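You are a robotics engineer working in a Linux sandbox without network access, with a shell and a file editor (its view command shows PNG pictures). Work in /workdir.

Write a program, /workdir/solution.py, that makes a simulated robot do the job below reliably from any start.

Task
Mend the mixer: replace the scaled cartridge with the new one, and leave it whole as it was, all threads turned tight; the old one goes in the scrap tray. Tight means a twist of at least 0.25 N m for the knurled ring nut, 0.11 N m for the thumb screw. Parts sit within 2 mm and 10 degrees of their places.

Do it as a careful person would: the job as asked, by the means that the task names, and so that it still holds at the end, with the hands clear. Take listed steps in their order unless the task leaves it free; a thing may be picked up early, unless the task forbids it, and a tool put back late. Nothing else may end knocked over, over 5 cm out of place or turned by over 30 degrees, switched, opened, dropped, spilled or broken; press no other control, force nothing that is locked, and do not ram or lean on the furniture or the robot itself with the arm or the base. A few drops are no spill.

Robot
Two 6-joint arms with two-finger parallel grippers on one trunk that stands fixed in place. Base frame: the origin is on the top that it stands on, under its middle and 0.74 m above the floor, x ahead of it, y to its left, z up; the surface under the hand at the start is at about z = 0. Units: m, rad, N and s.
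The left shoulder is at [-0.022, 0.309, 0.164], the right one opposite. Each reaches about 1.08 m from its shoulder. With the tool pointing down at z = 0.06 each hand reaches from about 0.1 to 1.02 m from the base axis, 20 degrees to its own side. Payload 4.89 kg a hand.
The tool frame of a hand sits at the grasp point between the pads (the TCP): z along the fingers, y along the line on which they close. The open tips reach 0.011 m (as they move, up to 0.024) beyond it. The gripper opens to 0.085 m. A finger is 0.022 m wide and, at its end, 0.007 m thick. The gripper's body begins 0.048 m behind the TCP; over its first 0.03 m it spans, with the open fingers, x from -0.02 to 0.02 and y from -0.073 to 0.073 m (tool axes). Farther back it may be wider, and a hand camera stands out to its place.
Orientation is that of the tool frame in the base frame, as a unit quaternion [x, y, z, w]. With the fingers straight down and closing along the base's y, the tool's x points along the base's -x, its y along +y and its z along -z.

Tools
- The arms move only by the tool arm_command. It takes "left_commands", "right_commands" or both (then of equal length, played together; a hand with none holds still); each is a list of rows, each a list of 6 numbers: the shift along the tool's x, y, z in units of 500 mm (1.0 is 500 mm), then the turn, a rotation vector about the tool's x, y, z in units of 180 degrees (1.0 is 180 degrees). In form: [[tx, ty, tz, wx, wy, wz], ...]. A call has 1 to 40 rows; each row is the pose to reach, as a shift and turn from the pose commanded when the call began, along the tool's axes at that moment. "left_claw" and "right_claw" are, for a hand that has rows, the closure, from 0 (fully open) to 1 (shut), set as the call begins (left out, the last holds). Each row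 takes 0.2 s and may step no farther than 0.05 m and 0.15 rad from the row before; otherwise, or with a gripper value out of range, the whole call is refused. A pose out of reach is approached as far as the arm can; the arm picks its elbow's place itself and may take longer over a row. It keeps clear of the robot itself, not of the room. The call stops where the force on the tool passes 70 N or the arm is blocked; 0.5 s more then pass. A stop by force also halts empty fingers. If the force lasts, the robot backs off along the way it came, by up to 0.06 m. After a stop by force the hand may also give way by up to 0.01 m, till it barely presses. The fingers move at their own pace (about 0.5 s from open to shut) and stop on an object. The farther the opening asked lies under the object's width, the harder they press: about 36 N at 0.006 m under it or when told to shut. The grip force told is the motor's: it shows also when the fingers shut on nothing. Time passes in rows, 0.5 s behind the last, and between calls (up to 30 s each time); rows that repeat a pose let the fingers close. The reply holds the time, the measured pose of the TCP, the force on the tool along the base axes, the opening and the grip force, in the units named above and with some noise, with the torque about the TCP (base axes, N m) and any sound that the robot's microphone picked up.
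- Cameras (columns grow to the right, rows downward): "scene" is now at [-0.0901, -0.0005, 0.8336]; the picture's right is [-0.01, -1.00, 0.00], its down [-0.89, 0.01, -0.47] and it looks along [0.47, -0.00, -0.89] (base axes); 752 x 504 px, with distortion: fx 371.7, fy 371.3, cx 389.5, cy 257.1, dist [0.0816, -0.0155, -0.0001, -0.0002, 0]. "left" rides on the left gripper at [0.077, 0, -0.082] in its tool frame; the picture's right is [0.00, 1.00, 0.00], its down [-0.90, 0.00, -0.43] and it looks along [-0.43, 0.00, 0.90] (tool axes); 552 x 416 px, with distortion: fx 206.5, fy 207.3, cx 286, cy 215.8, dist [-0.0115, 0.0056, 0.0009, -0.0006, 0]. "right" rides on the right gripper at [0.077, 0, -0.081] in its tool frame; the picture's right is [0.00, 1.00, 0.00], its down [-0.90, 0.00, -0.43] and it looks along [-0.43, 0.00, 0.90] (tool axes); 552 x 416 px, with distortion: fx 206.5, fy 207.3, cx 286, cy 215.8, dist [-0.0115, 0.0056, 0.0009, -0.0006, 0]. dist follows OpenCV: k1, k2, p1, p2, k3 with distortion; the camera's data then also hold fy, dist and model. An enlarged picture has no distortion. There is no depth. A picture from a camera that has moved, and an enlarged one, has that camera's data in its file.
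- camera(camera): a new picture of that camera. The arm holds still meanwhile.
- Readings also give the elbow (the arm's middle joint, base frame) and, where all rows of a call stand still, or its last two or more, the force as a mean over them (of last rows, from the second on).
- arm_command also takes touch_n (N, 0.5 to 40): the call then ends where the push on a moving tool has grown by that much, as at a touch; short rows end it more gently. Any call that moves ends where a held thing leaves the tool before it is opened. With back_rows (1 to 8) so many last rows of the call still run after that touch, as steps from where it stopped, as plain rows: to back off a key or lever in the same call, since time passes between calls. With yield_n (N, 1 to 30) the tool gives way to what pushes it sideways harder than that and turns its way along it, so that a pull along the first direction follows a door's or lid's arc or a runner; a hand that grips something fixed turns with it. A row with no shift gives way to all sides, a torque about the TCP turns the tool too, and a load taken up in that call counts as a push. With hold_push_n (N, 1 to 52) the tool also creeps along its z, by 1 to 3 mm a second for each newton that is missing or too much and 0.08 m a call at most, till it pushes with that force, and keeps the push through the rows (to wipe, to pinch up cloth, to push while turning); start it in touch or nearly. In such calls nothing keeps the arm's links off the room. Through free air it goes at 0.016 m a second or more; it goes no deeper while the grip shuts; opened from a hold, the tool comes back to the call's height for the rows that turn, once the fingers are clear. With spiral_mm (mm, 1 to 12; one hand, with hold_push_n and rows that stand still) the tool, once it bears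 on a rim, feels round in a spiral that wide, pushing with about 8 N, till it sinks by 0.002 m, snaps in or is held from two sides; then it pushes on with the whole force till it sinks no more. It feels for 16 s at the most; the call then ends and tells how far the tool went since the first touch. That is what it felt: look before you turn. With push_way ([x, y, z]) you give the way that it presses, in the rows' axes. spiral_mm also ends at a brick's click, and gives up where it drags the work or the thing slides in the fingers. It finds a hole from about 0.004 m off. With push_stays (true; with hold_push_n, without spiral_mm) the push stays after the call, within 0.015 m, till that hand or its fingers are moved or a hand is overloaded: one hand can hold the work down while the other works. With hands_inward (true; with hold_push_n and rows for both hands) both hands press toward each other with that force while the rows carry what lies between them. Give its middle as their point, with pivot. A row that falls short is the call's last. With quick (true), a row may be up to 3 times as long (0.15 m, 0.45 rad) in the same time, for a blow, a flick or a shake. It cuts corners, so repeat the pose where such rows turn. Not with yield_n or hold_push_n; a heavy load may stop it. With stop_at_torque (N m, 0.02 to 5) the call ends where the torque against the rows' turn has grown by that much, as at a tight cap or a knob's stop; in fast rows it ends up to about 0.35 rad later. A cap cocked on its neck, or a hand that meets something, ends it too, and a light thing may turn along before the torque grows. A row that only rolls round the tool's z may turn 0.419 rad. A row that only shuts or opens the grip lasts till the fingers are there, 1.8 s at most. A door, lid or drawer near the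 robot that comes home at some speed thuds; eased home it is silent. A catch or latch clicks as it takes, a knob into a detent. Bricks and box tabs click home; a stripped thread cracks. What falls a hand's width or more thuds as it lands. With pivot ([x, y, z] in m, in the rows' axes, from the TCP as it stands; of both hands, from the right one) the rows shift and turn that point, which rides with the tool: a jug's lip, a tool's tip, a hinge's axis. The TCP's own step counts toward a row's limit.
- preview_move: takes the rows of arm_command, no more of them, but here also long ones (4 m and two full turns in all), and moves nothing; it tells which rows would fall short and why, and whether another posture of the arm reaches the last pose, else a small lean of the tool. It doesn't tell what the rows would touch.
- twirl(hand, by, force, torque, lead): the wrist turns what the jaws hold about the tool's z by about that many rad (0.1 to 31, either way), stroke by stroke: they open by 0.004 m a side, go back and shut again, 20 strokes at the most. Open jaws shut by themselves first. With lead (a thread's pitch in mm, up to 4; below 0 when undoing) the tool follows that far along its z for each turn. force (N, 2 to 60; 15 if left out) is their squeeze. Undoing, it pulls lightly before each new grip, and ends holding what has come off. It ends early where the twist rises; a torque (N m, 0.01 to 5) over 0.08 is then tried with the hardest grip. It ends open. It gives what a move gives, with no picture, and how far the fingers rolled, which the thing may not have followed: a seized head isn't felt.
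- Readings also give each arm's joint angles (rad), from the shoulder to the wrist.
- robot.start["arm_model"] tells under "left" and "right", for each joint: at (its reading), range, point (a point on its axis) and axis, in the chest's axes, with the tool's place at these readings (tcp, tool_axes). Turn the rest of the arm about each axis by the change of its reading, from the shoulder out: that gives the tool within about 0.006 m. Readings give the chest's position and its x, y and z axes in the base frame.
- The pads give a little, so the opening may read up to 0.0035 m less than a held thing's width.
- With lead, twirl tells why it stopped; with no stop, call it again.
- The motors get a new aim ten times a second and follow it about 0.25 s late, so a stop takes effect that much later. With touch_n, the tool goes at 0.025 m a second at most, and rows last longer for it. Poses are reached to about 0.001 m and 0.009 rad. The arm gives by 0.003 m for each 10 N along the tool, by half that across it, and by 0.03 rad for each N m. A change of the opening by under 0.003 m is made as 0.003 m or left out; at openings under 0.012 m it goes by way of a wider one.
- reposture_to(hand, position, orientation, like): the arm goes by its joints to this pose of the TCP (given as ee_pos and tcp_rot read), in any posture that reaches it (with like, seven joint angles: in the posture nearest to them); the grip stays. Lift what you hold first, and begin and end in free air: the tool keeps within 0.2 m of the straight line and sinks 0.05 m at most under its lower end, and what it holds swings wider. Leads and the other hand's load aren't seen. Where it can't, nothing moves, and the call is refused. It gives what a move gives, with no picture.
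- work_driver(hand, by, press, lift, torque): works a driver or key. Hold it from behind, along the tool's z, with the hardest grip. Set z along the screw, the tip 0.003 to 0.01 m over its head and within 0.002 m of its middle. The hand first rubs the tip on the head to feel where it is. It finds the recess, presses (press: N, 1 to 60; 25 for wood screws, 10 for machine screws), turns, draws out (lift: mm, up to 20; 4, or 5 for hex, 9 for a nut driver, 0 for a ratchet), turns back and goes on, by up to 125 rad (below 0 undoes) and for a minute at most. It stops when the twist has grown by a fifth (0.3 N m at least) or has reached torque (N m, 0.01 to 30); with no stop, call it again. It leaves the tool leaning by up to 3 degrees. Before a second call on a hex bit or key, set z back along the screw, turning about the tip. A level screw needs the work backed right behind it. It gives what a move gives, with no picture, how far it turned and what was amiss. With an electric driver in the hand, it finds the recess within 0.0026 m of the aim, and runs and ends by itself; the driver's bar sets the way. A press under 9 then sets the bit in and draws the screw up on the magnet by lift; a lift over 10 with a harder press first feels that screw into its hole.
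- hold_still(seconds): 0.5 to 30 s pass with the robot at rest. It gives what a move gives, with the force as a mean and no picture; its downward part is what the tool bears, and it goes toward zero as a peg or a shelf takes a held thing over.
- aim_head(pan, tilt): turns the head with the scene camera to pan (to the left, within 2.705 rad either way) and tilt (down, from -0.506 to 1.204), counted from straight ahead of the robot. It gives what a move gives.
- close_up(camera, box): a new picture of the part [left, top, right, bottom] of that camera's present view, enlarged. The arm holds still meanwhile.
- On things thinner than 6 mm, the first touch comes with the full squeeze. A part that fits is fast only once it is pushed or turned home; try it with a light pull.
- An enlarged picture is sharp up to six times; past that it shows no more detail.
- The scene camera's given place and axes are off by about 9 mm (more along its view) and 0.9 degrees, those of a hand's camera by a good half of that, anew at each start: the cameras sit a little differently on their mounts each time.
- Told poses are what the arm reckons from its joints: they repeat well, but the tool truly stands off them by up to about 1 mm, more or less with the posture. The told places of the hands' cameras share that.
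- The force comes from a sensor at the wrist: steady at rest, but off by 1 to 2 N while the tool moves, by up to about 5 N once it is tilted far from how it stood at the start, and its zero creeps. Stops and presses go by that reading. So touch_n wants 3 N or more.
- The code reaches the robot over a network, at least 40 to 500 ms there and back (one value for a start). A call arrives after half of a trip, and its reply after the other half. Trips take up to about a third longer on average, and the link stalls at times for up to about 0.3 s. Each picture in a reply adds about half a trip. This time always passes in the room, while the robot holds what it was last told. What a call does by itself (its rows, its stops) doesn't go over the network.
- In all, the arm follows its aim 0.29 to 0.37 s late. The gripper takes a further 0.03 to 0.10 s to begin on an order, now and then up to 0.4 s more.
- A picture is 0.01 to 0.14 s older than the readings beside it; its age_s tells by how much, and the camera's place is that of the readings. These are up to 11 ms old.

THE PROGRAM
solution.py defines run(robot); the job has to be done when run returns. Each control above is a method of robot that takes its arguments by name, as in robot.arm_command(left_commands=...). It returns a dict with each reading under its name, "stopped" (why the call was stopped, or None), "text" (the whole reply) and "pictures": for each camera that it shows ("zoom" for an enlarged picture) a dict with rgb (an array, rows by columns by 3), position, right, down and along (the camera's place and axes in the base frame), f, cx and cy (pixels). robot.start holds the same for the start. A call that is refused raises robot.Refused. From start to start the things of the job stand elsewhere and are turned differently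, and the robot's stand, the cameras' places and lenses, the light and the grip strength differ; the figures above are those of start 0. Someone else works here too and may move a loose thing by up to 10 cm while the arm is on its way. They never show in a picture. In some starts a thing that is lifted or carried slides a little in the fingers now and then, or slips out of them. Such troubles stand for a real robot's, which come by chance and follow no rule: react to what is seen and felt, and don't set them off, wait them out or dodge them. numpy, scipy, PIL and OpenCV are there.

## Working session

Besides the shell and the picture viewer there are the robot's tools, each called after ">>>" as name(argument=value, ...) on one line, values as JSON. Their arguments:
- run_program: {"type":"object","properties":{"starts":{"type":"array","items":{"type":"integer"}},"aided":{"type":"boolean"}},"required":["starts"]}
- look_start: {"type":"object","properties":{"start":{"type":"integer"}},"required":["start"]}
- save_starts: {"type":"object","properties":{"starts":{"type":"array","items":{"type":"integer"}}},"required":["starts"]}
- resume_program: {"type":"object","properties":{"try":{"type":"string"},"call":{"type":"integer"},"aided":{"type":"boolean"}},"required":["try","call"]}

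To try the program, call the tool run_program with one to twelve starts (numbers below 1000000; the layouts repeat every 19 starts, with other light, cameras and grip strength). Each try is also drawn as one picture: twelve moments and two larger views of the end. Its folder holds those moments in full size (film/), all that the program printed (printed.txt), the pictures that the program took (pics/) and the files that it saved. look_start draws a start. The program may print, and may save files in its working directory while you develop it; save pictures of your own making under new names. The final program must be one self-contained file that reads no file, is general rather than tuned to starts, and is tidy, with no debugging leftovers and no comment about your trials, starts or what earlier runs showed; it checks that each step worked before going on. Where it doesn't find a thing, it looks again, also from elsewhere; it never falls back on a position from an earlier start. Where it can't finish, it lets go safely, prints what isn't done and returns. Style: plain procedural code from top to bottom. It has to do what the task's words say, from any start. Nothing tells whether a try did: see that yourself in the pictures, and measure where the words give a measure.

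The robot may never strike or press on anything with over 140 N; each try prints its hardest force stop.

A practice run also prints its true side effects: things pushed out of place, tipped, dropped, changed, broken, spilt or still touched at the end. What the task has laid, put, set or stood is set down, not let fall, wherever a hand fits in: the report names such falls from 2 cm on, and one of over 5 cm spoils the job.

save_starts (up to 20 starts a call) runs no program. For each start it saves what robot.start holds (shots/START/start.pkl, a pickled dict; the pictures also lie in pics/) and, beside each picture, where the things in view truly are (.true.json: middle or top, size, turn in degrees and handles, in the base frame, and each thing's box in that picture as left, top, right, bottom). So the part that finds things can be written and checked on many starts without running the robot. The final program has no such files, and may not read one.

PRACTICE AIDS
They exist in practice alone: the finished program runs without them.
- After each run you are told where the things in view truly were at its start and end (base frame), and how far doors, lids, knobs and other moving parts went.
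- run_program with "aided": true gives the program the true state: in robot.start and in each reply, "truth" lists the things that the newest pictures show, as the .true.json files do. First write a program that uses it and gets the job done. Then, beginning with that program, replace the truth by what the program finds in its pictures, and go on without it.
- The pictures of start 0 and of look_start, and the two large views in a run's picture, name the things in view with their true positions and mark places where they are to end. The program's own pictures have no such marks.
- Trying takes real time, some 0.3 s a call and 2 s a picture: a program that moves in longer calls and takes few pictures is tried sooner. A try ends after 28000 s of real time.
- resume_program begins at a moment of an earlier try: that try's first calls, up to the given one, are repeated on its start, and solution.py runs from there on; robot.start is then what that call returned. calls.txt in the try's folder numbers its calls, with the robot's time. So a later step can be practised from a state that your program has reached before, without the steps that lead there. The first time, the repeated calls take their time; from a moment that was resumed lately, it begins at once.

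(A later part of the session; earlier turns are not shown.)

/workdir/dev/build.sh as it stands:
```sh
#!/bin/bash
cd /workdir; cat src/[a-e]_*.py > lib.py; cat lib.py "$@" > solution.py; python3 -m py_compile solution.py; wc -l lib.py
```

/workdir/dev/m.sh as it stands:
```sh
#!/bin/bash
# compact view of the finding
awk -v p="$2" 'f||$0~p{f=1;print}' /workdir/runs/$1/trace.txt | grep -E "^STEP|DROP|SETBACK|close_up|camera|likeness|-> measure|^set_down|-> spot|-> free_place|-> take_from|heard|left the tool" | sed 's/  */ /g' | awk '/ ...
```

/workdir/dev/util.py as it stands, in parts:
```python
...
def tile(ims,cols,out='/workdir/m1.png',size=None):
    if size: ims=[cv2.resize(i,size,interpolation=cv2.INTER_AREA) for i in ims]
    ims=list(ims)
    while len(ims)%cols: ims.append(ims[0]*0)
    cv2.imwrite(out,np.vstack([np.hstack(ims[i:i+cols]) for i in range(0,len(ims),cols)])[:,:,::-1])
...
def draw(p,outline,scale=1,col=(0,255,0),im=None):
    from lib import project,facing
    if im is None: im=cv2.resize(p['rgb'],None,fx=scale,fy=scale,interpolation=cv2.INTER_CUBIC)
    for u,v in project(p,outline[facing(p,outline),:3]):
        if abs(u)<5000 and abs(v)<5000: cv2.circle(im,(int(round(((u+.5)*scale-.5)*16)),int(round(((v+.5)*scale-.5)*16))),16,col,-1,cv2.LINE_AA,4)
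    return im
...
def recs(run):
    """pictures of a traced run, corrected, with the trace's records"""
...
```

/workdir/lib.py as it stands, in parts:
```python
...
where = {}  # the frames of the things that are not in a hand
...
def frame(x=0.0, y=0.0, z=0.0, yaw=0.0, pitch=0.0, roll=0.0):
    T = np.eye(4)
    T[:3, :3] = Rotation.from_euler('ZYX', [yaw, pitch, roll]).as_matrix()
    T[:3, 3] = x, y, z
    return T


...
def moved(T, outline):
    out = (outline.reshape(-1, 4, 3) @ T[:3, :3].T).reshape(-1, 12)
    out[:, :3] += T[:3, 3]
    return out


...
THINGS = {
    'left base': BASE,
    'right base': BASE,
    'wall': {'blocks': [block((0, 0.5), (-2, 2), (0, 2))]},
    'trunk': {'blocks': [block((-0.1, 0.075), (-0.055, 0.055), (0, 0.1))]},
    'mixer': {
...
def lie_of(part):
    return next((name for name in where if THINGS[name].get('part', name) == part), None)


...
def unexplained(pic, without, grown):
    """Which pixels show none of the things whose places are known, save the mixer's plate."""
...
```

```bash
cd /workdir && cat dev/e30.py; cat dev/e23.py; cat dev/e27.py; ls
```

```text
import sys,os,time,pickle; sys.path.insert(0,'/workdir/dev')
from e27 import *
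def thinned(pic, outline, T, gap=0.002):
    """The edge points that show, without those that crowd others in the picture."""
    outline = outline[facing(pic, moved(T, outline))]
    cells = np.floor(project(pic, carry(T, outline[:, :3])) * pixel_size(pic, T[:3, 3]) / gap)
    return outline[np.unique(cells, axis=0, return_index=True)[1]]
def sweep2(pic, outline, poses, places, step):
    places = np.c_[places, np.zeros(len(places))]
    field = edge_field(pic, max(1.0, step / np.median(pixel_size(pic, places + poses[0][:3, 3]))))
    scores = np.zeros((len(poses), len(places)))
    for i, T in enumerate(poses):
        edges = moved(T, outline)
        mid = edges.copy(); mid[:, :3] += places.mean(0)
        sh = facing(pic, mid)
        p = project(pic, mid[:, :3]) * pixel_size(pic, mid[0, :3])
        w = 1 / (0.01+np.exp(-0.5 * ((p[:, None] - p[sh]) ** 2).sum(-1) / SIG ** 2).sum(1))
        w = np.minimum(w, w[sh].max())
        rows = np.repeat(edges[None], len(places), 0)
        rows[..., :3] += places[:, None]
        shown = facing(pic, rows) * w
        pixels, across = normals(pic, rows)
        match = (pick_pixels(field, pixels) * (across[..., 0] - 1j * across[..., 1]) ** 2).real
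        scores[i] = (match * shown * inside(pic, pixels)).sum(1) / shown.sum(1)
    i, j = np.unravel_index(np.argmax(scores), scores.shape)
    return scores[i, j], frame(*places[j]) @ poses[i]
SIG=0.003; STEP=float(os.environ.get('STEP',0.003))
def askew(pic, part, middle, levels, half=0.027):
    edges = SOLIDS['cartridge' if 'cartridge' in part else part]
    centred = frame(z=-edges[:, 2].max() / 2)
    fits = []
    for pitch in np.radians(np.arange(0, 181, 15)):
        T = frame(pitch=-pitch) @ centred
        low = carry(T, edges[:, :3])[:, 2].min()
        poses = [frame(z=level - low, yaw=yaw) @ T for level in levels for yaw in np.linspace(0, 2 * math.pi, 1 + int(32 * math.sin(pitch)), endpoint=False)]
        s, T = sweep2(pic, edges[::2], poses, grid(middle, half, 0.003), STEP)
        for reach in (0.004,0.002):
            T = T @ frame(*fit(lambda q: [(pic, moved(T @ frame(*q), edges))], [0] * 6, [0.003, 0.003, 0.003, 0.001, 0.15, 0.15], (reach, 0.002, 0.001, 0.0007, 0.0005))[0])
        fits.append((sweep2(pic, edges, [T], np.zeros((1,2)),0.0005)[0], s, T))
    return max(fits, key=lambda e: e[0]), edges
if __name__=='__main__':
  ims=[]
  for a in sys.argv[1:]:
    run,n,part=a.split(':'); r={r['n']:r for r in recs(run)}[int(n)]; pic=r['pic']; t=r['true'].get(TRUE[part])
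    where.clear(); where.update(r['where'])
    top=r['caller'][0]=='measure_on_mixer'
    middle=where['mixer'][:3,3] if top else middle_of(lie_of(part))
    t0=time.time()
    (s,s0,T),edges=askew(pic,part,middle,(0.155,0.165,0.175) if top else (ground(middle),),0.018 if top else 0.027)
    print(a,round(s,2),round(s0,2),carry(T,(0,0,edges[:,2].max()/2)).round(4),round(math.degrees(math.acos(T[2,2]))),t and (t['centre'],t['tilt']),round(time.time()-t0,1))
    ims.append(draw(pic,moved(T,edges)))
  tile(ims,3,size=(552,416))
import sys,os; os.environ['OMP_NUM_THREADS']='1'; os.environ['OPENBLAS_NUM_THREADS']='1'; sys.path.insert(0,'/workdir/dev')
from util import *
import lib; from lib import *
import collections
ORDER=['new cartridge','ring nut','shroud','lever','thumb screw']
NAME={'lever':'mixer lever','shroud':'chrome shroud','ring nut':'knurled ring nut','thumb screw':'thumb screw','new cartridge':'new cartridge'}
res=collections.defaultdict(list)
for d in sorted(glob.glob('runs/025*')+glob.glob('runs/026*')+glob.glob('runs/029*')+glob.glob('runs/03*')):
  run=os.path.basename(d)
  for r in recs(run):
    if not r['caller'] or r['caller'][0]!='measure_on_mixer' or r['caller'][2] not in ORDER: continue
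    pic=r['pic']; where.clear(); where.update(r['where'])
    k=ORDER.index(r['caller'][2])
    for name in ORDER[k:k+2]:
        edges,T=THINGS[name]['edges'],seat(name)
        rise = sweep(pic, edges, [frame(z=T[2, 3] + z, yaw=yaw_of(T)) for z in np.arange(-0.002, 0.012, 0.001)], T[None, :2, 3], 0.0015)[0][1][2, 3] - T[2, 3]
        q, share = fit(lambda q: [(pic, moved(T @ frame(*q), edges))], [0, 0, rise, 0, 0, 0], [0.0004, 0.0004, 0.003, 0.05, 0.01, 0.01], (0.002, 0.001, 0.0007))
        t=r['true'].get(NAME[name]); there=bool(t) and t['centre'][2]>0.1
        res[name,there].append((round(likeness(pic,edges,T@frame(*q)),2),round(share,2),run[:3]+run[9:],r['n']))
for k in sorted(res):
    v=sorted(res[k]); print(k,len(v),*[' '.join(map(str,x))+' |' for x in (v[:5] if k[1] else v[::-1][:5])])
import sys,os,time,pickle; sys.path.insert(0,'/workdir/dev')
from util import *
import lib
from lib import *
TRUE={'ring nut':'knurled ring nut','lever':'mixer lever','thumb screw':'thumb screw','shroud':'chrome shroud','old cartridge':'scaled cartridge','new cartridge':'new cartridge'}
def cases(pats):
    for pat in pats:
      for d in sorted(glob.glob('/workdir/runs/'+pat)):
        run=d.split('/')[-1]
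        try: R=recs(run)
        except Exception as e: continue
        for r in R:
            if r['caller'] and r['caller'][0]=='measure' and 'seen' in r:
                part=r['caller'][2]
                names=[n for n in r['where'] if n.startswith(part)]
                if not names or any(n not in THINGS for n in r['where']): continue
                where.clear(); where.update(r['where'])
                t=r['true'].get(TRUE[part]); middle=middle_of(names[0])
                d=np.linalg.norm(np.array(t['centre'])[:2]-middle[:2]) if t and t['centre'][2]<0.1 else 1
                yield run,r,part,names[0],middle,t,d
if __name__=='__main__':
    out=[]
    for k,(run,r,part,thought,middle,t,d) in enumerate(cases(['03[3-5]*'])):
        if k%2!=int(sys.argv[1]): continue
        pic=dict(r['pic']); level=ground(middle)
        leeway = [0.003, 0.003, 0.004, 0.3, 0.1, 0.1] if level else [0.003, 0.003, 0.0003, 0.3, 0.001, 0.001]
        if d>0.02: pic['marked']=unexplained(pic,[thought],0.002)
        fits=[]
        for name in lies(part):
            edges = THINGS[name]['edges']
            T = match(pic, name, level, grid(middle, 0.027, 0.003), 0.003)[1]
            if name.endswith('cartridge'):
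                T = search(pic, edges, level, grid(T[:2, 3], 0.003, 0.003), 0.003, np.radians(np.arange(0, 90, 6)))[1]
            T = T @ frame(*fit(lambda q: [(pic, moved(T @ frame(*q), edges))], [0] * 6, leeway, (0.002, 0.001, 0.001, 0.0007, 0.0005))[0])
            fits.append((name,T,likeness(pic,edges,T)))
        out.append((run,r['n'],part,thought,t,d,fits))
    pickle.dump(out,open(f'/tmp/cases{sys.argv[1]}.pkl','wb')); print(len(out))
__pycache__
dev
lib.py
m1.png
m2.png
pics
runs
shots
solution.py
src
start0
t1.py
t2.py
t3.py
t4.py
t5.py
t6.py
t7.py
t8.py
t9.py
```

```bash
cd /workdir && dev/build.sh dev/trace.py
```

```text
1411 lib.py
```

>>> run_program(starts=[135,136,137,138,139,140,141,142,143,144,145,146])

```text
start 135: the program ran to its end; ended at 534 s after 239 calls; force stops 0; side effects: none; picture: runs/036_start135/film.png
truly, at the start (base frame, m): new cartridge middle [0.042, -0.172, 0.042], turned -144.0 degrees; mixer lever middle [0.145, 0.009, 0.188], turned -90.0 degrees; chrome shroud middle [0.145, -0.03, 0.161], turned -90.0 degrees; thumb screw middle [0.145, -0.03, 0.199], turned -90.0 degrees; scrap top [0.16, 0.26, 0.004], turned -90.0 degrees; leaflet middle [0.476, -0.072, 0.133], turned -79.0 degrees
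truly, at the end (base frame, m): mixer lever middle [0.145, 0.01, 0.187], turned -89.0 degrees; knurled ring nut middle [0.145, -0.03, 0.158], turned 10.0 degrees; chrome shroud middle [0.145, -0.03, 0.161], turned 59.0 degrees; thumb screw middle [0.145, -0.03, 0.199], turned 37.0 degrees; scaled cartridge middle [0.186, 0.214, 0.046], turned -1.0 degrees; scrap top [0.16, 0.26, 0.004], turned -90.0 degrees
The mixer is mended.
calls 239 time 533.8

start 136: the program ran to its end; ended at 559 s after 244 calls; force stops 0; side effects: none; picture: runs/036_start136/film.png
truly, at the start (base frame, m): new cartridge middle [0.243, -0.1, 0.042], turned 142.0 degrees; mixer lever middle [0.245, 0.059, 0.188], turned -90.0 degrees; chrome shroud middle [0.245, 0.02, 0.161], turned -90.0 degrees; thumb screw middle [0.245, 0.02, 0.199], turned -90.0 degrees; scrap top [0.26, 0.31, 0.004], turned -90.0 degrees; leaflet middle [0.6, 0.078, 0.133], turned -77.0 degrees
truly, at the end (base frame, m): mixer lever middle [0.245, 0.06, 0.187], turned -89.0 degrees; chrome shroud middle [0.245, 0.02, 0.161], turned -107.0 degrees; thumb screw middle [0.245, 0.02, 0.199], turned 53.0 degrees; scaled cartridge middle [0.26, 0.295, 0.046], turned 53.0 degrees; scrap top [0.26, 0.31, 0.004], turned -90.0 degrees
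The mixer is mended.
calls 244 time 559.0

start 137: the program ran to its end; ended at 549 s after 239 calls; force stops 0; side effects: none; picture: runs/036_start137/film.png
truly, at the start (base frame, m): new cartridge middle [0.177, -0.255, 0.042], turned -88.0 degrees; mixer lever middle [0.195, 0.009, 0.188], turned -90.0 degrees; chrome shroud middle [0.195, -0.03, 0.161], turned -90.0 degrees; thumb screw middle [0.195, -0.03, 0.199], turned -90.0 degrees; scrap top [0.21, 0.26, 0.004], turned -90.0 degrees; leaflet middle [0.405, -0.105, 0.133], turned -90.0 degrees
truly, at the end (base frame, m): mixer lever middle [0.195, 0.01, 0.187], turned -90.0 degrees; knurled ring nut middle [0.195, -0.03, 0.158], turned 119.0 degrees; chrome shroud middle [0.195, -0.03, 0.161], turned 151.0 degrees; thumb screw middle [0.195, -0.03, 0.199], turned 45.0 degrees; scaled cartridge middle [0.21, 0.244, 0.046], turned -47.0 degrees; scrap top [0.21, 0.26, 0.004], turned -90.0 degrees
The mixer is mended.
calls 239 time 548.5

start 138: the program ran to its end; ended at 555 s after 236 calls; force stops 0; side effects: none; picture: runs/036_start138/film.png
truly, at the start (base frame, m): new cartridge middle [0.221, -0.317, 0.042], turned -36.0 degrees; mixer lever middle [0.195, -0.14, 0.188], turned -90.0 degrees; chrome shroud middle [0.195, -0.18, 0.161], turned -90.0 degrees; thumb screw middle [0.195, -0.18, 0.199], turned -90.0 degrees; scrap top [0.21, 0.11, 0.004], turned -90.0 degrees; leaflet middle [0.498, -0.033, 0.133], turned -83.0 degrees
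truly, at the end (base frame, m): mixer lever middle [0.196, -0.14, 0.187], turned -90.0 degrees; knurled ring nut middle [0.195, -0.18, 0.158], turned 108.0 degrees; chrome shroud middle [0.195, -0.18, 0.161], turned 151.0 degrees; thumb screw middle [0.195, -0.18, 0.199], turned 43.0 degrees; scaled cartridge middle [0.21, 0.109, 0.046], turned -66.0 degrees; scrap top [0.21, 0.11, 0.004], turned -90.0 degrees
The mixer is mended.
calls 236 time 555.1

start 139: the program ran to its end; ended at 621 s after 260 calls; force stops 0; side effects: none; picture: runs/036_start139/film.png
truly, at the start (base frame, m): new cartridge middle [0.408, -0.014, 0.042], turned -66.0 degrees; mixer lever middle [0.295, -0.041, 0.188], turned -90.0 degrees; chrome shroud middle [0.295, -0.08, 0.161], turned -90.0 degrees; thumb screw middle [0.295, -0.08, 0.199], turned -90.0 degrees; scrap top [0.31, 0.21, 0.004], turned -90.0 degrees; leaflet middle [0.585, -0.054, 0.133], turned -87.0 degrees; scrap tray middle [0.31, 0.21, 0.016], turned -90.0 degrees
truly, at the end (base frame, m): new cartridge middle [0.295, -0.08, 0.153], turned -90.0 degrees; mixer lever middle [0.295, -0.04, 0.187], turned -90.0 degrees; knurled ring nut middle [0.295, -0.08, 0.158], turned 135.0 degrees; chrome shroud middle [0.295, -0.08, 0.161], turned 60.0 degrees; thumb screw middle [0.295, -0.08, 0.199], turned 46.0 degrees; scaled cartridge middle [0.312, 0.21, 0.046], turned -54.0 degrees; scrap top [0.31, 0.21, 0.004], turned -90.0 degrees
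While trying to fit the ring nut and turn it tight: the ring nut slipped out of the fingers.
The mixer is mended.
calls 260 time 621.4

start 140: the program ran to its end; ended at 709 s after 342 calls; force stops 0; side effects: none; picture: runs/036_start140/film.png
truly, at the start (base frame, m): new cartridge middle [0.4, 0.042, 0.042], turned 3.0 degrees; mixer lever middle [0.295, 0.059, 0.188], turned -90.0 degrees; chrome shroud middle [0.295, 0.02, 0.161], turned -90.0 degrees; thumb screw middle [0.295, 0.02, 0.199], turned -90.0 degrees; scrap top [0.31, 0.31, 0.004], turned -90.0 degrees; leaflet middle [0.585, -0.082, 0.133], turned -74.0 degrees
truly, at the end (base frame, m): new cartridge middle [0.295, 0.02, 0.153], turned -90.0 degrees; mixer lever middle [0.349, -0.166, 0.013], turned 41.0 degrees; knurled ring nut middle [0.295, 0.02, 0.158], turned -33.0 degrees; chrome shroud middle [-0.019, -0.327, 0.011], turned -136.0 degrees; thumb screw middle [0.38, -0.14, 0.024], turned -157.0 degrees; scaled cartridge middle [0.31, 0.31, 0.046], turned -42.0 degrees; scrap top [0.31, 0.31, 0.004], turned -90.0 degrees
While trying to take off the shroud: the shroud slipped out of the fingers.
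While trying to fit the shroud: neither hand can get at the shroud.
While trying to fit the shroud: neither hand can get at the shroud.
While trying to fit the shroud: neither hand can get at the shroud.
While trying to fit the shroud: neither hand can get at the shroud.
Not done: fit the shroud; fit the lever; turn the thumb screw tight.
calls 342 time 708.9

start 141: the program ran to its end; ended at 553 s after 242 calls; force stops 0; side effects: none; picture: runs/036_start141/film.png
truly, at the start (base frame, m): new cartridge middle [0.201, -0.241, 0.042], turned 89.0 degrees; mixer lever middle [0.295, -0.041, 0.188], turned -90.0 degrees; chrome shroud middle [0.295, -0.08, 0.161], turned -90.0 degrees; thumb screw middle [0.295, -0.08, 0.199], turned -90.0 degrees; scrap top [0.31, 0.21, 0.004], turned -90.0 degrees; leaflet middle [0.523, -0.154, 0.133], turned -89.0 degrees
truly, at the end (base frame, m): mixer lever middle [0.294, -0.04, 0.187], turned -89.0 degrees; knurled ring nut middle [0.295, -0.08, 0.158], turned 37.0 degrees; chrome shroud middle [0.295, -0.08, 0.161], turned -42.0 degrees; thumb screw middle [0.295, -0.08, 0.199], turned 47.0 degrees; scaled cartridge middle [0.309, 0.209, 0.046], turned 38.0 degrees; scrap top [0.31, 0.21, 0.004], turned -90.0 degrees
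The mixer is mended.
calls 242 time 552.5

start 142: the program ran to its end; ended at 576 s after 251 calls; force stops 0; side effects: none; picture: runs/036_start142/film.png
truly, at the start (base frame, m): new cartridge middle [0.436, -0.289, 0.042], turned -174.0 degrees; mixer lever middle [0.295, -0.14, 0.188], turned -90.0 degrees; chrome shroud middle [0.295, -0.18, 0.161], turned -90.0 degrees; thumb screw middle [0.295, -0.18, 0.199], turned -90.0 degrees; scrap top [0.31, 0.11, 0.004], turned -90.0 degrees; leaflet middle [0.552, -0.025, 0.133], turned -106.0 degrees; scrap tray middle [0.31, 0.11, 0.016], turned -90.0 degrees
truly, at the end (base frame, m): new cartridge middle [0.295, -0.18, 0.153], turned -92.0 degrees; mixer lever middle [0.296, -0.14, 0.187], turned -92.0 degrees; knurled ring nut middle [0.295, -0.18, 0.158], turned -118.0 degrees; chrome shroud middle [0.295, -0.18, 0.161], turned 63.0 degrees; thumb screw middle [0.295, -0.18, 0.199], turned 45.0 degrees; scaled cartridge middle [0.311, 0.109, 0.046], turned -64.0 degrees; scrap top [0.31, 0.11, 0.004], turned -90.0 degrees
The mixer is mended.
calls 251 time 575.7

start 143: the program ran to its end; ended at 580 s after 254 calls; force stops 0; side effects: none; picture: runs/036_start143/film.png
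truly, at the start (base frame, m): new cartridge middle [0.213, -0.364, 0.042], turned 124.0 degrees; mixer lever middle [0.195, -0.09, 0.188], turned -90.0 degrees; chrome shroud middle [0.195, -0.13, 0.161], turned -90.0 degrees; thumb screw middle [0.195, -0.13, 0.199], turned -90.0 degrees; scrap top [0.21, 0.16, 0.004], turned -90.0 degrees; leaflet middle [0.483, -0.192, 0.133], turned -78.0 degrees
truly, at the end (base frame, m): mixer lever middle [0.194, -0.09, 0.187], turned -89.0 degrees; knurled ring nut middle [0.195, -0.13, 0.158], turned -5.0 degrees; chrome shroud middle [0.195, -0.13, 0.161], turned -171.0 degrees; thumb screw middle [0.195, -0.13, 0.199], turned 7.0 degrees; scaled cartridge middle [0.21, 0.16, 0.046], turned -60.0 degrees; scrap top [0.21, 0.16, 0.004], turned -90.0 degrees
The mixer is mended.
calls 254 time 580.2

start 144: the program ran to its end; ended at 551 s after 238 calls; force stops 0; side effects: none; picture: runs/036_start144/film.png
truly, at the start (base frame, m): new cartridge middle [0.15, -0.153, 0.042], turned -18.0 degrees; mixer lever middle [0.245, 0.059, 0.188], turned -90.0 degrees; chrome shroud middle [0.245, 0.02, 0.161], turned -90.0 degrees; thumb screw middle [0.245, 0.02, 0.199], turned -90.0 degrees; scrap top [0.26, 0.31, 0.004], turned -90.0 degrees; leaflet middle [0.493, 0.012, 0.133], turned -83.0 degrees; scrap tray middle [0.26, 0.31, 0.016], turned -90.0 degrees
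truly, at the end (base frame, m): new cartridge middle [0.245, 0.02, 0.153], turned -88.0 degrees; mixer lever middle [0.244, 0.06, 0.187], turned -89.0 degrees; knurled ring nut middle [0.245, 0.02, 0.158], turned 48.0 degrees; chrome shroud middle [0.245, 0.02, 0.161], turned -110.0 degrees; thumb screw middle [0.245, 0.02, 0.199], turned 46.0 degrees; scaled cartridge middle [0.261, 0.294, 0.046], turned 50.0 degrees; scrap top [0.26, 0.31, 0.004], turned -90.0 degrees
The mixer is mended.
calls 238 time 551.1

start 145: the program ran to its end; ended at 676 s after 285 calls; force stops 0; side effects: none; picture: runs/036_start145/film.png
truly, at the start (base frame, m): new cartridge middle [0.214, -0.257, 0.042], turned -167.0 degrees; mixer lever middle [0.245, -0.09, 0.188], turned -90.0 degrees; chrome shroud middle [0.245, -0.13, 0.161], turned -90.0 degrees; thumb screw middle [0.245, -0.13, 0.199], turned -90.0 degrees; scrap top [0.26, 0.16, 0.004], turned -90.0 degrees; leaflet middle [0.471, -0.015, 0.133], turned -91.0 degrees
truly, at the end (base frame, m): new cartridge middle [0.245, -0.13, 0.153], turned -90.0 degrees; mixer lever middle [0.245, -0.09, 0.187], turned -91.0 degrees; knurled ring nut middle [0.245, -0.13, 0.158], turned -122.0 degrees; chrome shroud middle [0.245, -0.13, 0.161], turned 148.0 degrees; thumb screw middle [0.245, -0.13, 0.199], turned 43.0 degrees; scaled cartridge middle [0.262, 0.159, 0.046], turned 50.0 degrees; scrap top [0.26, 0.16, 0.004], turned -90.0 degrees
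While trying to take off the ring nut: the ring nut slipped out of the fingers.
The mixer is mended.
calls 285 time 676.1

start 146: the program ran to its end; ended at 537 s after 238 calls; force stops 0; side effects: none; picture: runs/036_start146/film.png
truly, at the start (base frame, m): new cartridge middle [0.117, -0.271, 0.042], turned 18.0 degrees; mixer lever middle [0.245, -0.04, 0.188], turned -90.0 degrees; chrome shroud middle [0.245, -0.08, 0.161], turned -90.0 degrees; thumb screw middle [0.245, -0.08, 0.199], turned -90.0 degrees; scrap top [0.26, 0.21, 0.004], turned -90.0 degrees; leaflet middle [0.447, -0.061, 0.133], turned -89.0 degrees; scrap tray middle [0.26, 0.21, 0.016], turned -90.0 degrees
truly, at the end (base frame, m): mixer lever middle [0.245, -0.04, 0.187], turned -90.0 degrees; chrome shroud middle [0.245, -0.08, 0.161], turned -42.0 degrees; thumb screw middle [0.245, -0.08, 0.199], turned 47.0 degrees; scaled cartridge middle [0.259, 0.21, 0.046], turned -54.0 degrees; scrap top [0.26, 0.21, 0.004], turned -90.0 degrees
The mixer is mended.
calls 238 time 537.1
```

View /workdir/runs/036_start140/film.png

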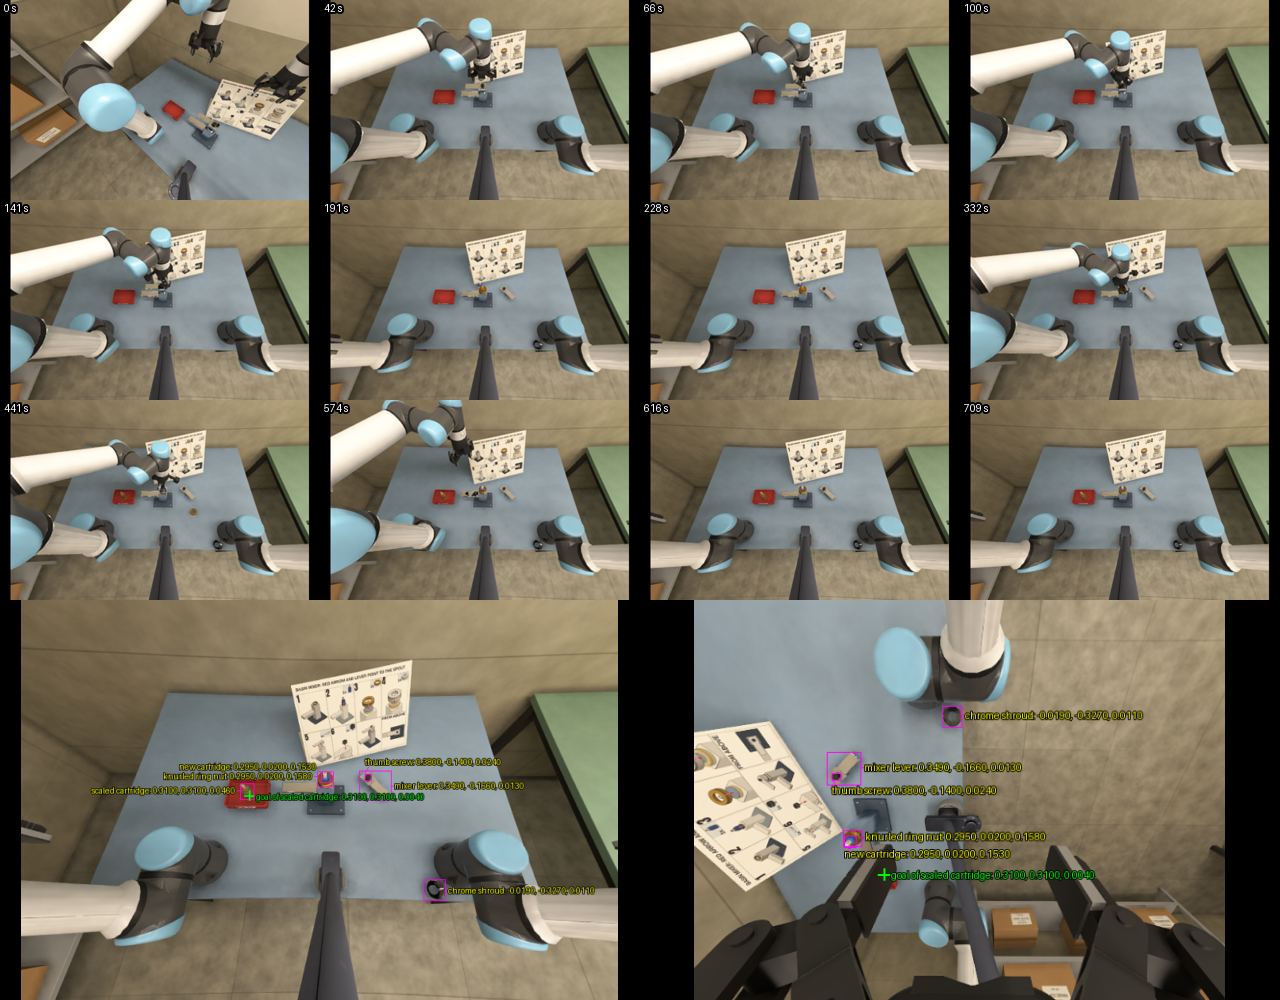

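```bash
cd /workdir && cp -r src dev/src_036 && grep -n -B12 -A3 "slipped" runs/036_start140/trace.txt | cut -c1-200 | head -40; dev/m.sh 036_start140 'slipped' 60
```

```text
136-spot
137-   -> search (0.8525, <[313.2 313.9   0. ] yaw -90.0 tilt 0.0>) 
138-   -> spot True scrap tray <[313.2 313.9   0. ] yaw -90.0 tilt 0.0>
139-spot
140-   -> search (0.0785, <[406.3  24.4   0. ] yaw -0.0 tilt 0.0>) 
141-   -> spot False new cartridge <[400.3  42.4   0. ] yaw -177.2 tilt 0.0>
142-free_place left
143-  #77 preview every row is in reach
144-  #78 preview every row is in reach
145-   -> free_place <[ 140. -140.    0.] yaw -115.0 tilt 0.0> 
146-set_down left
147-  #79 t=183.6 arm n=24 p=[224.7 -72.2 219.9] y=-64.8 F=[0.0, 0.5, 0.1] Tz=0.0 w=0.0 g=24.1 row 16: the held thing left the tool heard: thud
148:  SETBACK in set_down the shroud slipped out of the fingers
149-  #80 t=185.0 arm n=2 claw=0.859 p=[224.4 -72.1 220.1] y=-64.7 F=[0.1, 0.4, 0.3] Tz=0.0 w=0.0121 g=0.1  
150-  #81 t=186.4 arm n=3 p=[224.6 -72.6 250.1] y=-64.7 F=[0.3, 0.5, -0.6] Tz=0.0 w=0.0121 g=0.0  
151-seek shroud

 SETBACK in set_down the shroud slipped out of the fingers
 #83 camera scene   -> spot True shroud upside down <[ -30. -326. 0.] yaw -0.0 tilt 0.0>
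align_camera right
 #89 camera right 
 #91 close_up right 
 #93 close_up right 
 #95 close_up right 
 #97 close_up right 
 -> align_camera <[294.7 19.7 0. ] yaw 89.6 tilt 0.0>   -> spot True shroud on edge <[ -32.9 -307.1 0. ] yaw -73.0 tilt 0.0>  -> spot True shroud on edge <[ 5.1 -316.9 0. ] yaw 17.0 tilt 0.0>
 #108 camera left   -> spot True shroud on edge <[241. 11.8 0. ] yaw 176.0 tilt 0.0>
 #111   L0.1050 L0.2386 L0.1005   False   -> spot True shroud on edge <[243. 25.8 0. ] yaw 176.0 tilt 0.0>
 #114   L0.1053 L0.2309 L0.1000   False   -> spot True shroud on edge <[314.2 -47. 0. ] yaw 94.0 tilt 0.0>
 #117   L0.1253 L0.2229 L0.1384   False 
 #121 camera left   -> spot True shroud on edge <[351. 62.3 0. ] yaw -6.0 tilt 0.0>
 #124   L0.2050 L0.2034 L0.1969   False   -> spot True shroud on edge <[351. 44.2 0. ] yaw -4.0 tilt 0.0>
 #127   L0.1785 L0.3070 L0.1620   False   -> spot True shroud on edge <[343. 126.3 0. ] yaw -174.0 tilt 0.0>
 #130   L0.0833 L0.2129 L0.0756   False 
 #133 camera left   -> spot True shroud on edge <[256.3 89. 0. ] yaw -96.0 tilt 0.0>
 #136   L0.1303 L0.4211 L0.1506   True shroud on edge <[242.6 66.2 11.1] yaw -0.4 tilt 3.0>
 #158 camera scene   -> spot True scrap tray <[313.2 313.9 0. ] yaw -90.0 tilt 0.0>  -> spot False new cartridge <[400.3 42.4 0. ] yaw -177.2 tilt 0.0>
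 -> free_place <[ 200. -200. 0.] yaw -92.5 tilt 0.0> 
set_down left
 #163    IH <[ 1.7 -0.2 22.9] yaw 27.4 tilt 0.1> world <[ 198.5 -198.4 45. ] yaw -92.6 tilt 0.1>
 #172 camera scene   -> spot True scrap tray <[313.2 313.9 0. ] yaw -90.0 tilt 0.0>  -> spot False new cartridge <[400.3 42.4 0. ] yaw -177.2 tilt 0.0>
 #175 camera left   -> spot True scrap tray <[309.2 309.9 0. ] yaw -90.0 tilt 0.0>
set_down left
 #178    IH <[ 0.6 -0.2 77.9] yaw -133.0 tilt 0.1> world <[309. 309.1 49.4] yaw 138.8 tilt 0.2>
 #182   L0.7715 L0.2670   True old cartridge <[308.6 310.1 5.5] yaw 138.3 tilt 0.3>
 #186   L0.7330 L0.2461   True new cartridge <[400.5 42.3 0.1] yaw -176.5 tilt 0.0>
 -> take_from_table True 
 #193    IH <[ 0.6 -0.2 77.9] yaw -12.8 tilt 0.1> world <[295.7 19.4 179.4] yaw 90.0 tilt 0.2>
 #200   L0.6398  _on_mixer (<[295.1 19.7 111.8] yaw 90.1 tilt 0.3>, 0.6398) 
 #203   L0.8366 L0.1891 L0.4084   True ring nut <[ 200.6 -202.2 0.1] yaw -0.7 tilt 0.0>
 -> take_from_table True 
 #210    IH <[-0.1 -0.2 23.5] yaw 63.2 tilt 0.0> world <[295.4 20.9 206.7] yaw 54.5 tilt 0.4>
 #234   L0.6048  _on_mixer (<[294.6 20.1 152. ] yaw 90.2 tilt 0.4>, 0.6048) 
 #237   L0.0992 L0.1285 L0.1121   False 
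 #239 camera scene   -> spot True shroud upside down <[ -28. -326. 0.] yaw -0.0 tilt 0.0>  -> spot True shroud on edge <[ 5.1 -316.9 0. ] yaw 17.0 tilt 0.0>  -> spot True shroud on edge <[ -34.6 -304.5 0. ] yaw -30.0 til
 #252 camera left   -> spot True shroud upside down <[ -14. -324. 0.] yaw -0.0 tilt 0.0>  -> spot True shroud on edge <[245. 20. 0.] yaw 180.0 tilt 0.0>
 #258   L0.0691 L0.1518 L0.0841   False   -> spot True shroud on edge <[250.2 79. 0. ] yaw 93.0 tilt 0.0>
 #261   L0.1189 L0.3083 L0.1471   False 
 #264 camera left   -> spot True shroud on edge <[351. 66. 0.] yaw -0.0 tilt 0.0>
 #267   L0.1989 L0.2567 L0.1797   False   -> spot True shroud on edge <[351. 42.2 0. ] yaw -4.0 tilt 0.0>
 #270   L0.1469 L0.3032 L0.1843   False   -> spot True shroud on edge <[351. 26.2 0. ] yaw -4.0 tilt 0.0>
 #273   L0.1862 L0.2789 L0.1035   False 
 #276 camera left   -> spot True shroud on edge <[262.4 87. 0. ] yaw 97.0 tilt 0.0>
 #279   L0.1315 L0.4432 L0.1344   True shroud on edge <[243. 66.3 10.6] yaw 0.0 tilt 1.0>
 #282   L0.1110 L0.2051 L0.1389   False 
 #284 camera scene   -> spot True shroud upside down <[ -30. -326. 0.] yaw -0.0 tilt 0.0>  -> spot True shroud on edge <[ -32.9 -307.1 0. ] yaw -73.0 tilt 0.0>  -> spot True shroud on edge <[ 5.1 -316.9 0. ] yaw 17.0 til
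 #297 camera left   -> spot True shroud upside down <[ -14. -324. 0.] yaw -0.0 tilt 0.0>
 #301   L0.0000 L0.0000 L0.0000   False   -> spot True shroud on edge <[245. 36. 0.] yaw 180.0 tilt 0.0>
 #309   L0.0824 L0.2531 L0.1205   False   -> spot True shroud on edge <[259.8 87. 0. ] yaw -86.0 tilt 0.0>
 #312   L0.1430 L0.4769 L0.1415   True shroud on edge <[247.7 65.9 10.5] yaw 179.8 tilt 2.0>
 #315   L0.0714 L0.3035 L0.1121   False 
 #318 camera scene   -> spot True shroud upside down <[ -30. -326. 0.] yaw -0.0 tilt 0.0>  -> spot True shroud on edge <[ -32.8 -307.1 0. ] yaw -74.0 tilt 0.0>  -> spot True shroud on edge <[ 5.1 -316.9 0. ] yaw 17.0 til
 #331 camera left   -> spot True shroud <[ -14. -324. 0.] yaw -0.0 tilt 0.0>  -> spot True shroud on edge <[259.8 85. 0. ] yaw -86.0 tilt 0.0>
 #337   L0.1287 L0.4773 L0.1207   True shroud on edge <[248.1 65.1 10.2] yaw -179.9 tilt 2.1>
 -> take_from_table False 
 -> take_from_table False 
```

```bash
cd /workdir && ls dev; cat dev/util.py; for f in dev/x1.py dev/x2.py dev/x5.py dev/resume.py; do [ -f $f ] && echo "== $f" && cat $f; done; cat dev/e29.py; head -c 600 runs/036_start140/calls.txt
```

```text
base.py
build.sh
e1.py
e10.py
e11.py
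e12.py
e13.py
e14.py
e15.py
e16.py
e17.py
e18.py
e19.py
e2.py
e20.py
e21.py
e22.py
e23.py
e24.py
e25.py
e26.py
e27.py
e28.py
e29.py
e3.py
e30.py
e4.py
e5.py
e6.py
e7.py
e8.py
e9.py
ed.py
lib.sh
m.sh
mk.sh
mont.py
show.py
slides.py
src_028
src_035
src_036
tr.sh
trace.py
truth.py
util.py
x1.py
x2.py
x3.py
x4.py
z.sh
import json,glob,cv2,numpy as np,sys
def load(f):
    p=json.load(open(f[:-4]+'.json'))
    for k in ('position','right','down','along','dist'):
        if k in p: p[k]=np.array(p[k],float)
    p['rgb']=cv2.imread(f)[:,:,::-1].copy(); p['file']=f
    return p
def pics(run,kind='*'):
    d=sorted(glob.glob(f'/workdir/runs/{run}*'))[0]
    return [load(f) for f in sorted(glob.glob(f'{d}/pics/*_{kind}.png'))]
def pic(run,n):
    d=sorted(glob.glob(f'/workdir/runs/{run}*'))[0]
    return load(glob.glob(f'{d}/pics/{n:03d}_*.png')[0])
def tile(ims,cols,out='/workdir/m1.png',size=None):
    if size: ims=[cv2.resize(i,size,interpolation=cv2.INTER_AREA) for i in ims]
    ims=list(ims)
    while len(ims)%cols: ims.append(ims[0]*0)
    cv2.imwrite(out,np.vstack([np.hstack(ims[i:i+cols]) for i in range(0,len(ims),cols)])[:,:,::-1])
sys.path.insert(0,'/workdir')
def draw(p,outline,scale=1,col=(0,255,0),im=None):
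    from lib import project,facing
    if im is None: im=cv2.resize(p['rgb'],None,fx=scale,fy=scale,interpolation=cv2.INTER_CUBIC)
    for u,v in project(p,outline[facing(p,outline),:3]):
        if abs(u)<5000 and abs(v)<5000: cv2.circle(im,(int(round(((u+.5)*scale-.5)*16)),int(round(((v+.5)*scale-.5)*16))),16,col,-1,cv2.LINE_AA,4)
    return im
import pickle
def recs(run):
    """pictures of a traced run, corrected, with the trace's records"""
    from lib import corrected
    d=sorted(glob.glob(f'/workdir/runs/{run}*'))[0]
    D=pickle.load(open(d+'/data.pkl','rb'))
    F=[f for f in sorted(glob.glob(d+'/pics/*.png')) if not f.split('/')[-1].startswith('000')]
    assert len(F)==len(D),(len(F),len(D))
    for r,f in zip(D,F):
        p=load(f); r['raw']=p; r['pic']=corrected(p,r['fixes'].get(r['camera'],np.zeros(6)))
        if 'seen' in r: r['pic']=dict(r['seen'],rgb=p['rgb'])
        r['true']={t['name']:t for t in r['truth'] or []}
    return D
== dev/x1.py

def _x(robot):
    begin(robot); state['fixes']['scene']=np.zeros(6)
    call('aim_head', pan=-0.4, tilt=1.2)
    h=stand_now('right')[0]
    print('start', read('right','joint angles'))
    def go(stand):
        fr=route('right',np.array(stand,float),None); play('right',fr+[fr[-1]]*2)
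        print(np.round(stand,2), read('right','joint angles')[:4], [l for l in state['reading']['text'].split('\n') if 'leant' in l or 'heard' in l])
    go((h,0.55,0.42,h)); go((h,REACH,0.42,h))
    for hh in np.arange(h-0.15,h-1.3,-0.15):
        go((hh,REACH,0.42,hh))
    r=robot.camera(camera='scene'); print([(t['centre'],t.get('tilt')) for t in r['truth'] if t['name']=='new cartridge'])
REACH=0.70
def run(robot): _x(robot)
== dev/x2.py
STEPS[:] = STEPS[:1] + [('pick', pick_up, ('new cartridge',)), ('put', lambda: set_down(state['held']['hand'], 'new cartridge', free_place(state['held']['hand'], 'new cartridge')), ())]
import pickle,numpy as np,sys,math
sys.path.insert(0,'/workdir')
from lib import THINGS,carry,yaw_of,near
def rightlie(name,t):
    k=t['tilt']; w=name.replace(THINGS[name].get('part',name),'').strip()
    return {'':k<12,'upside down':k>168,'on its screw':k>168,'on edge':80<k<100,'lying':(80<k<100) if 'cart' in name else 50<k<70,'on its left':80<k<100,'on its right':80<k<100}[w]
for f in ('old','cases'):
    C=pickle.load(open(f'/tmp/{f}0.pkl','rb'))+pickle.load(open(f'/tmp/{f}1.pkl','rb'))
    pos=[];neg=[];mar=[];yaw=[]
    for run,n,part,thought,t,d,fits in C:
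        s=[(x[2],x[0]) for x in fits]
        if d>0.06: neg.append((round(max(s)[0],2),run[-3:],n,max(s)[1]))
        elif d<0.02 and not (part=='lever' and t['centre'][2]>0.05):
            good=[x for x in s if rightlie(x[1],t)]; bad=[x for x in s if not rightlie(x[1],t)]
            if good:
                pos.append((round(max(good)[0],2),run[-3:],n,max(good)[1]))
                if bad: mar.append((round(max(good)[0]-max(bad)[0],2),run[-3:],n,max(good)[1],max(bad)[1]))
                if max(good)[1] in('new cartridge','lever'): yaw.append((round(abs(near(math.degrees(yaw_of(fits[0][1]))-t['yaw'],0,90)),1),run[-3:],n,part))
    print(f,len(pos),len(neg)); 
    fm=lambda L:'; '.join(' '.join(map(str,x)) for x in L)
    print(' pos',fm(sorted(pos)[:8])); print(' neg',fm(sorted(neg)[::-1][:7])); print(' mar',fm(sorted(mar)[:8])); print(' yaw',fm(sorted(yaw)[::-1][:6]))
1 5.0 s arm_command
2 10.3 s arm_command
3 11.8 s aim_head
4 12.0 s camera
5 25.1 s arm_command
6 26.7 s arm_command
7 26.8 s camera
8 29.5 s arm_command
9 29.6 s close_up
10 33.7 s arm_command
11 33.9 s close_up
12 38.1 s arm_command
13 38.2 s close_up
14 42.3 s arm_command
15 42.5 s close_up
16 49.6 s arm_command
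17 49.8 s camera
18 50.5 s preview_move
19 55.7 s arm_command
20 55.8 s camera
21 57.1 s preview_move
22 59.8 s arm_command
23 59.9 s close_up
24 66.4 s arm_command
25 69.0 s arm_command
26 70.4 s arm_command
27 71.8 s arm_command
28 73.4 s arm_command
29 74.8 s arm_command
30 76.3 
```

```bash
cd /workdir && cat > dev/e31.py <<'E'
import sys; sys.path.insert(0,'/workdir/dev')
from util import *
import lib; from lib import *
R={r['n']:r for r in recs('036_start140')}
ims=[]
for n,T in ((136,frame(0.2426,0.0662,0.011)),(312,frame(0.2477,0.0659,0.0105,math.pi))):
    r=R[n]; where.clear(); where.update(r['where'])
    im=draw(r['pic'],moved(T,THINGS['shroud on edge']['edges']))
    m=unexplained(r['pic'],[lie_of('shroud')],0.002)
    ims+= [im,(r['pic']['rgb']*(0.3+0.7*m[...,None])).astype(np.uint8)]
tile(ims,2,size=(552,416))
E
python3 dev/e31.py
```

```text
(no output)
```

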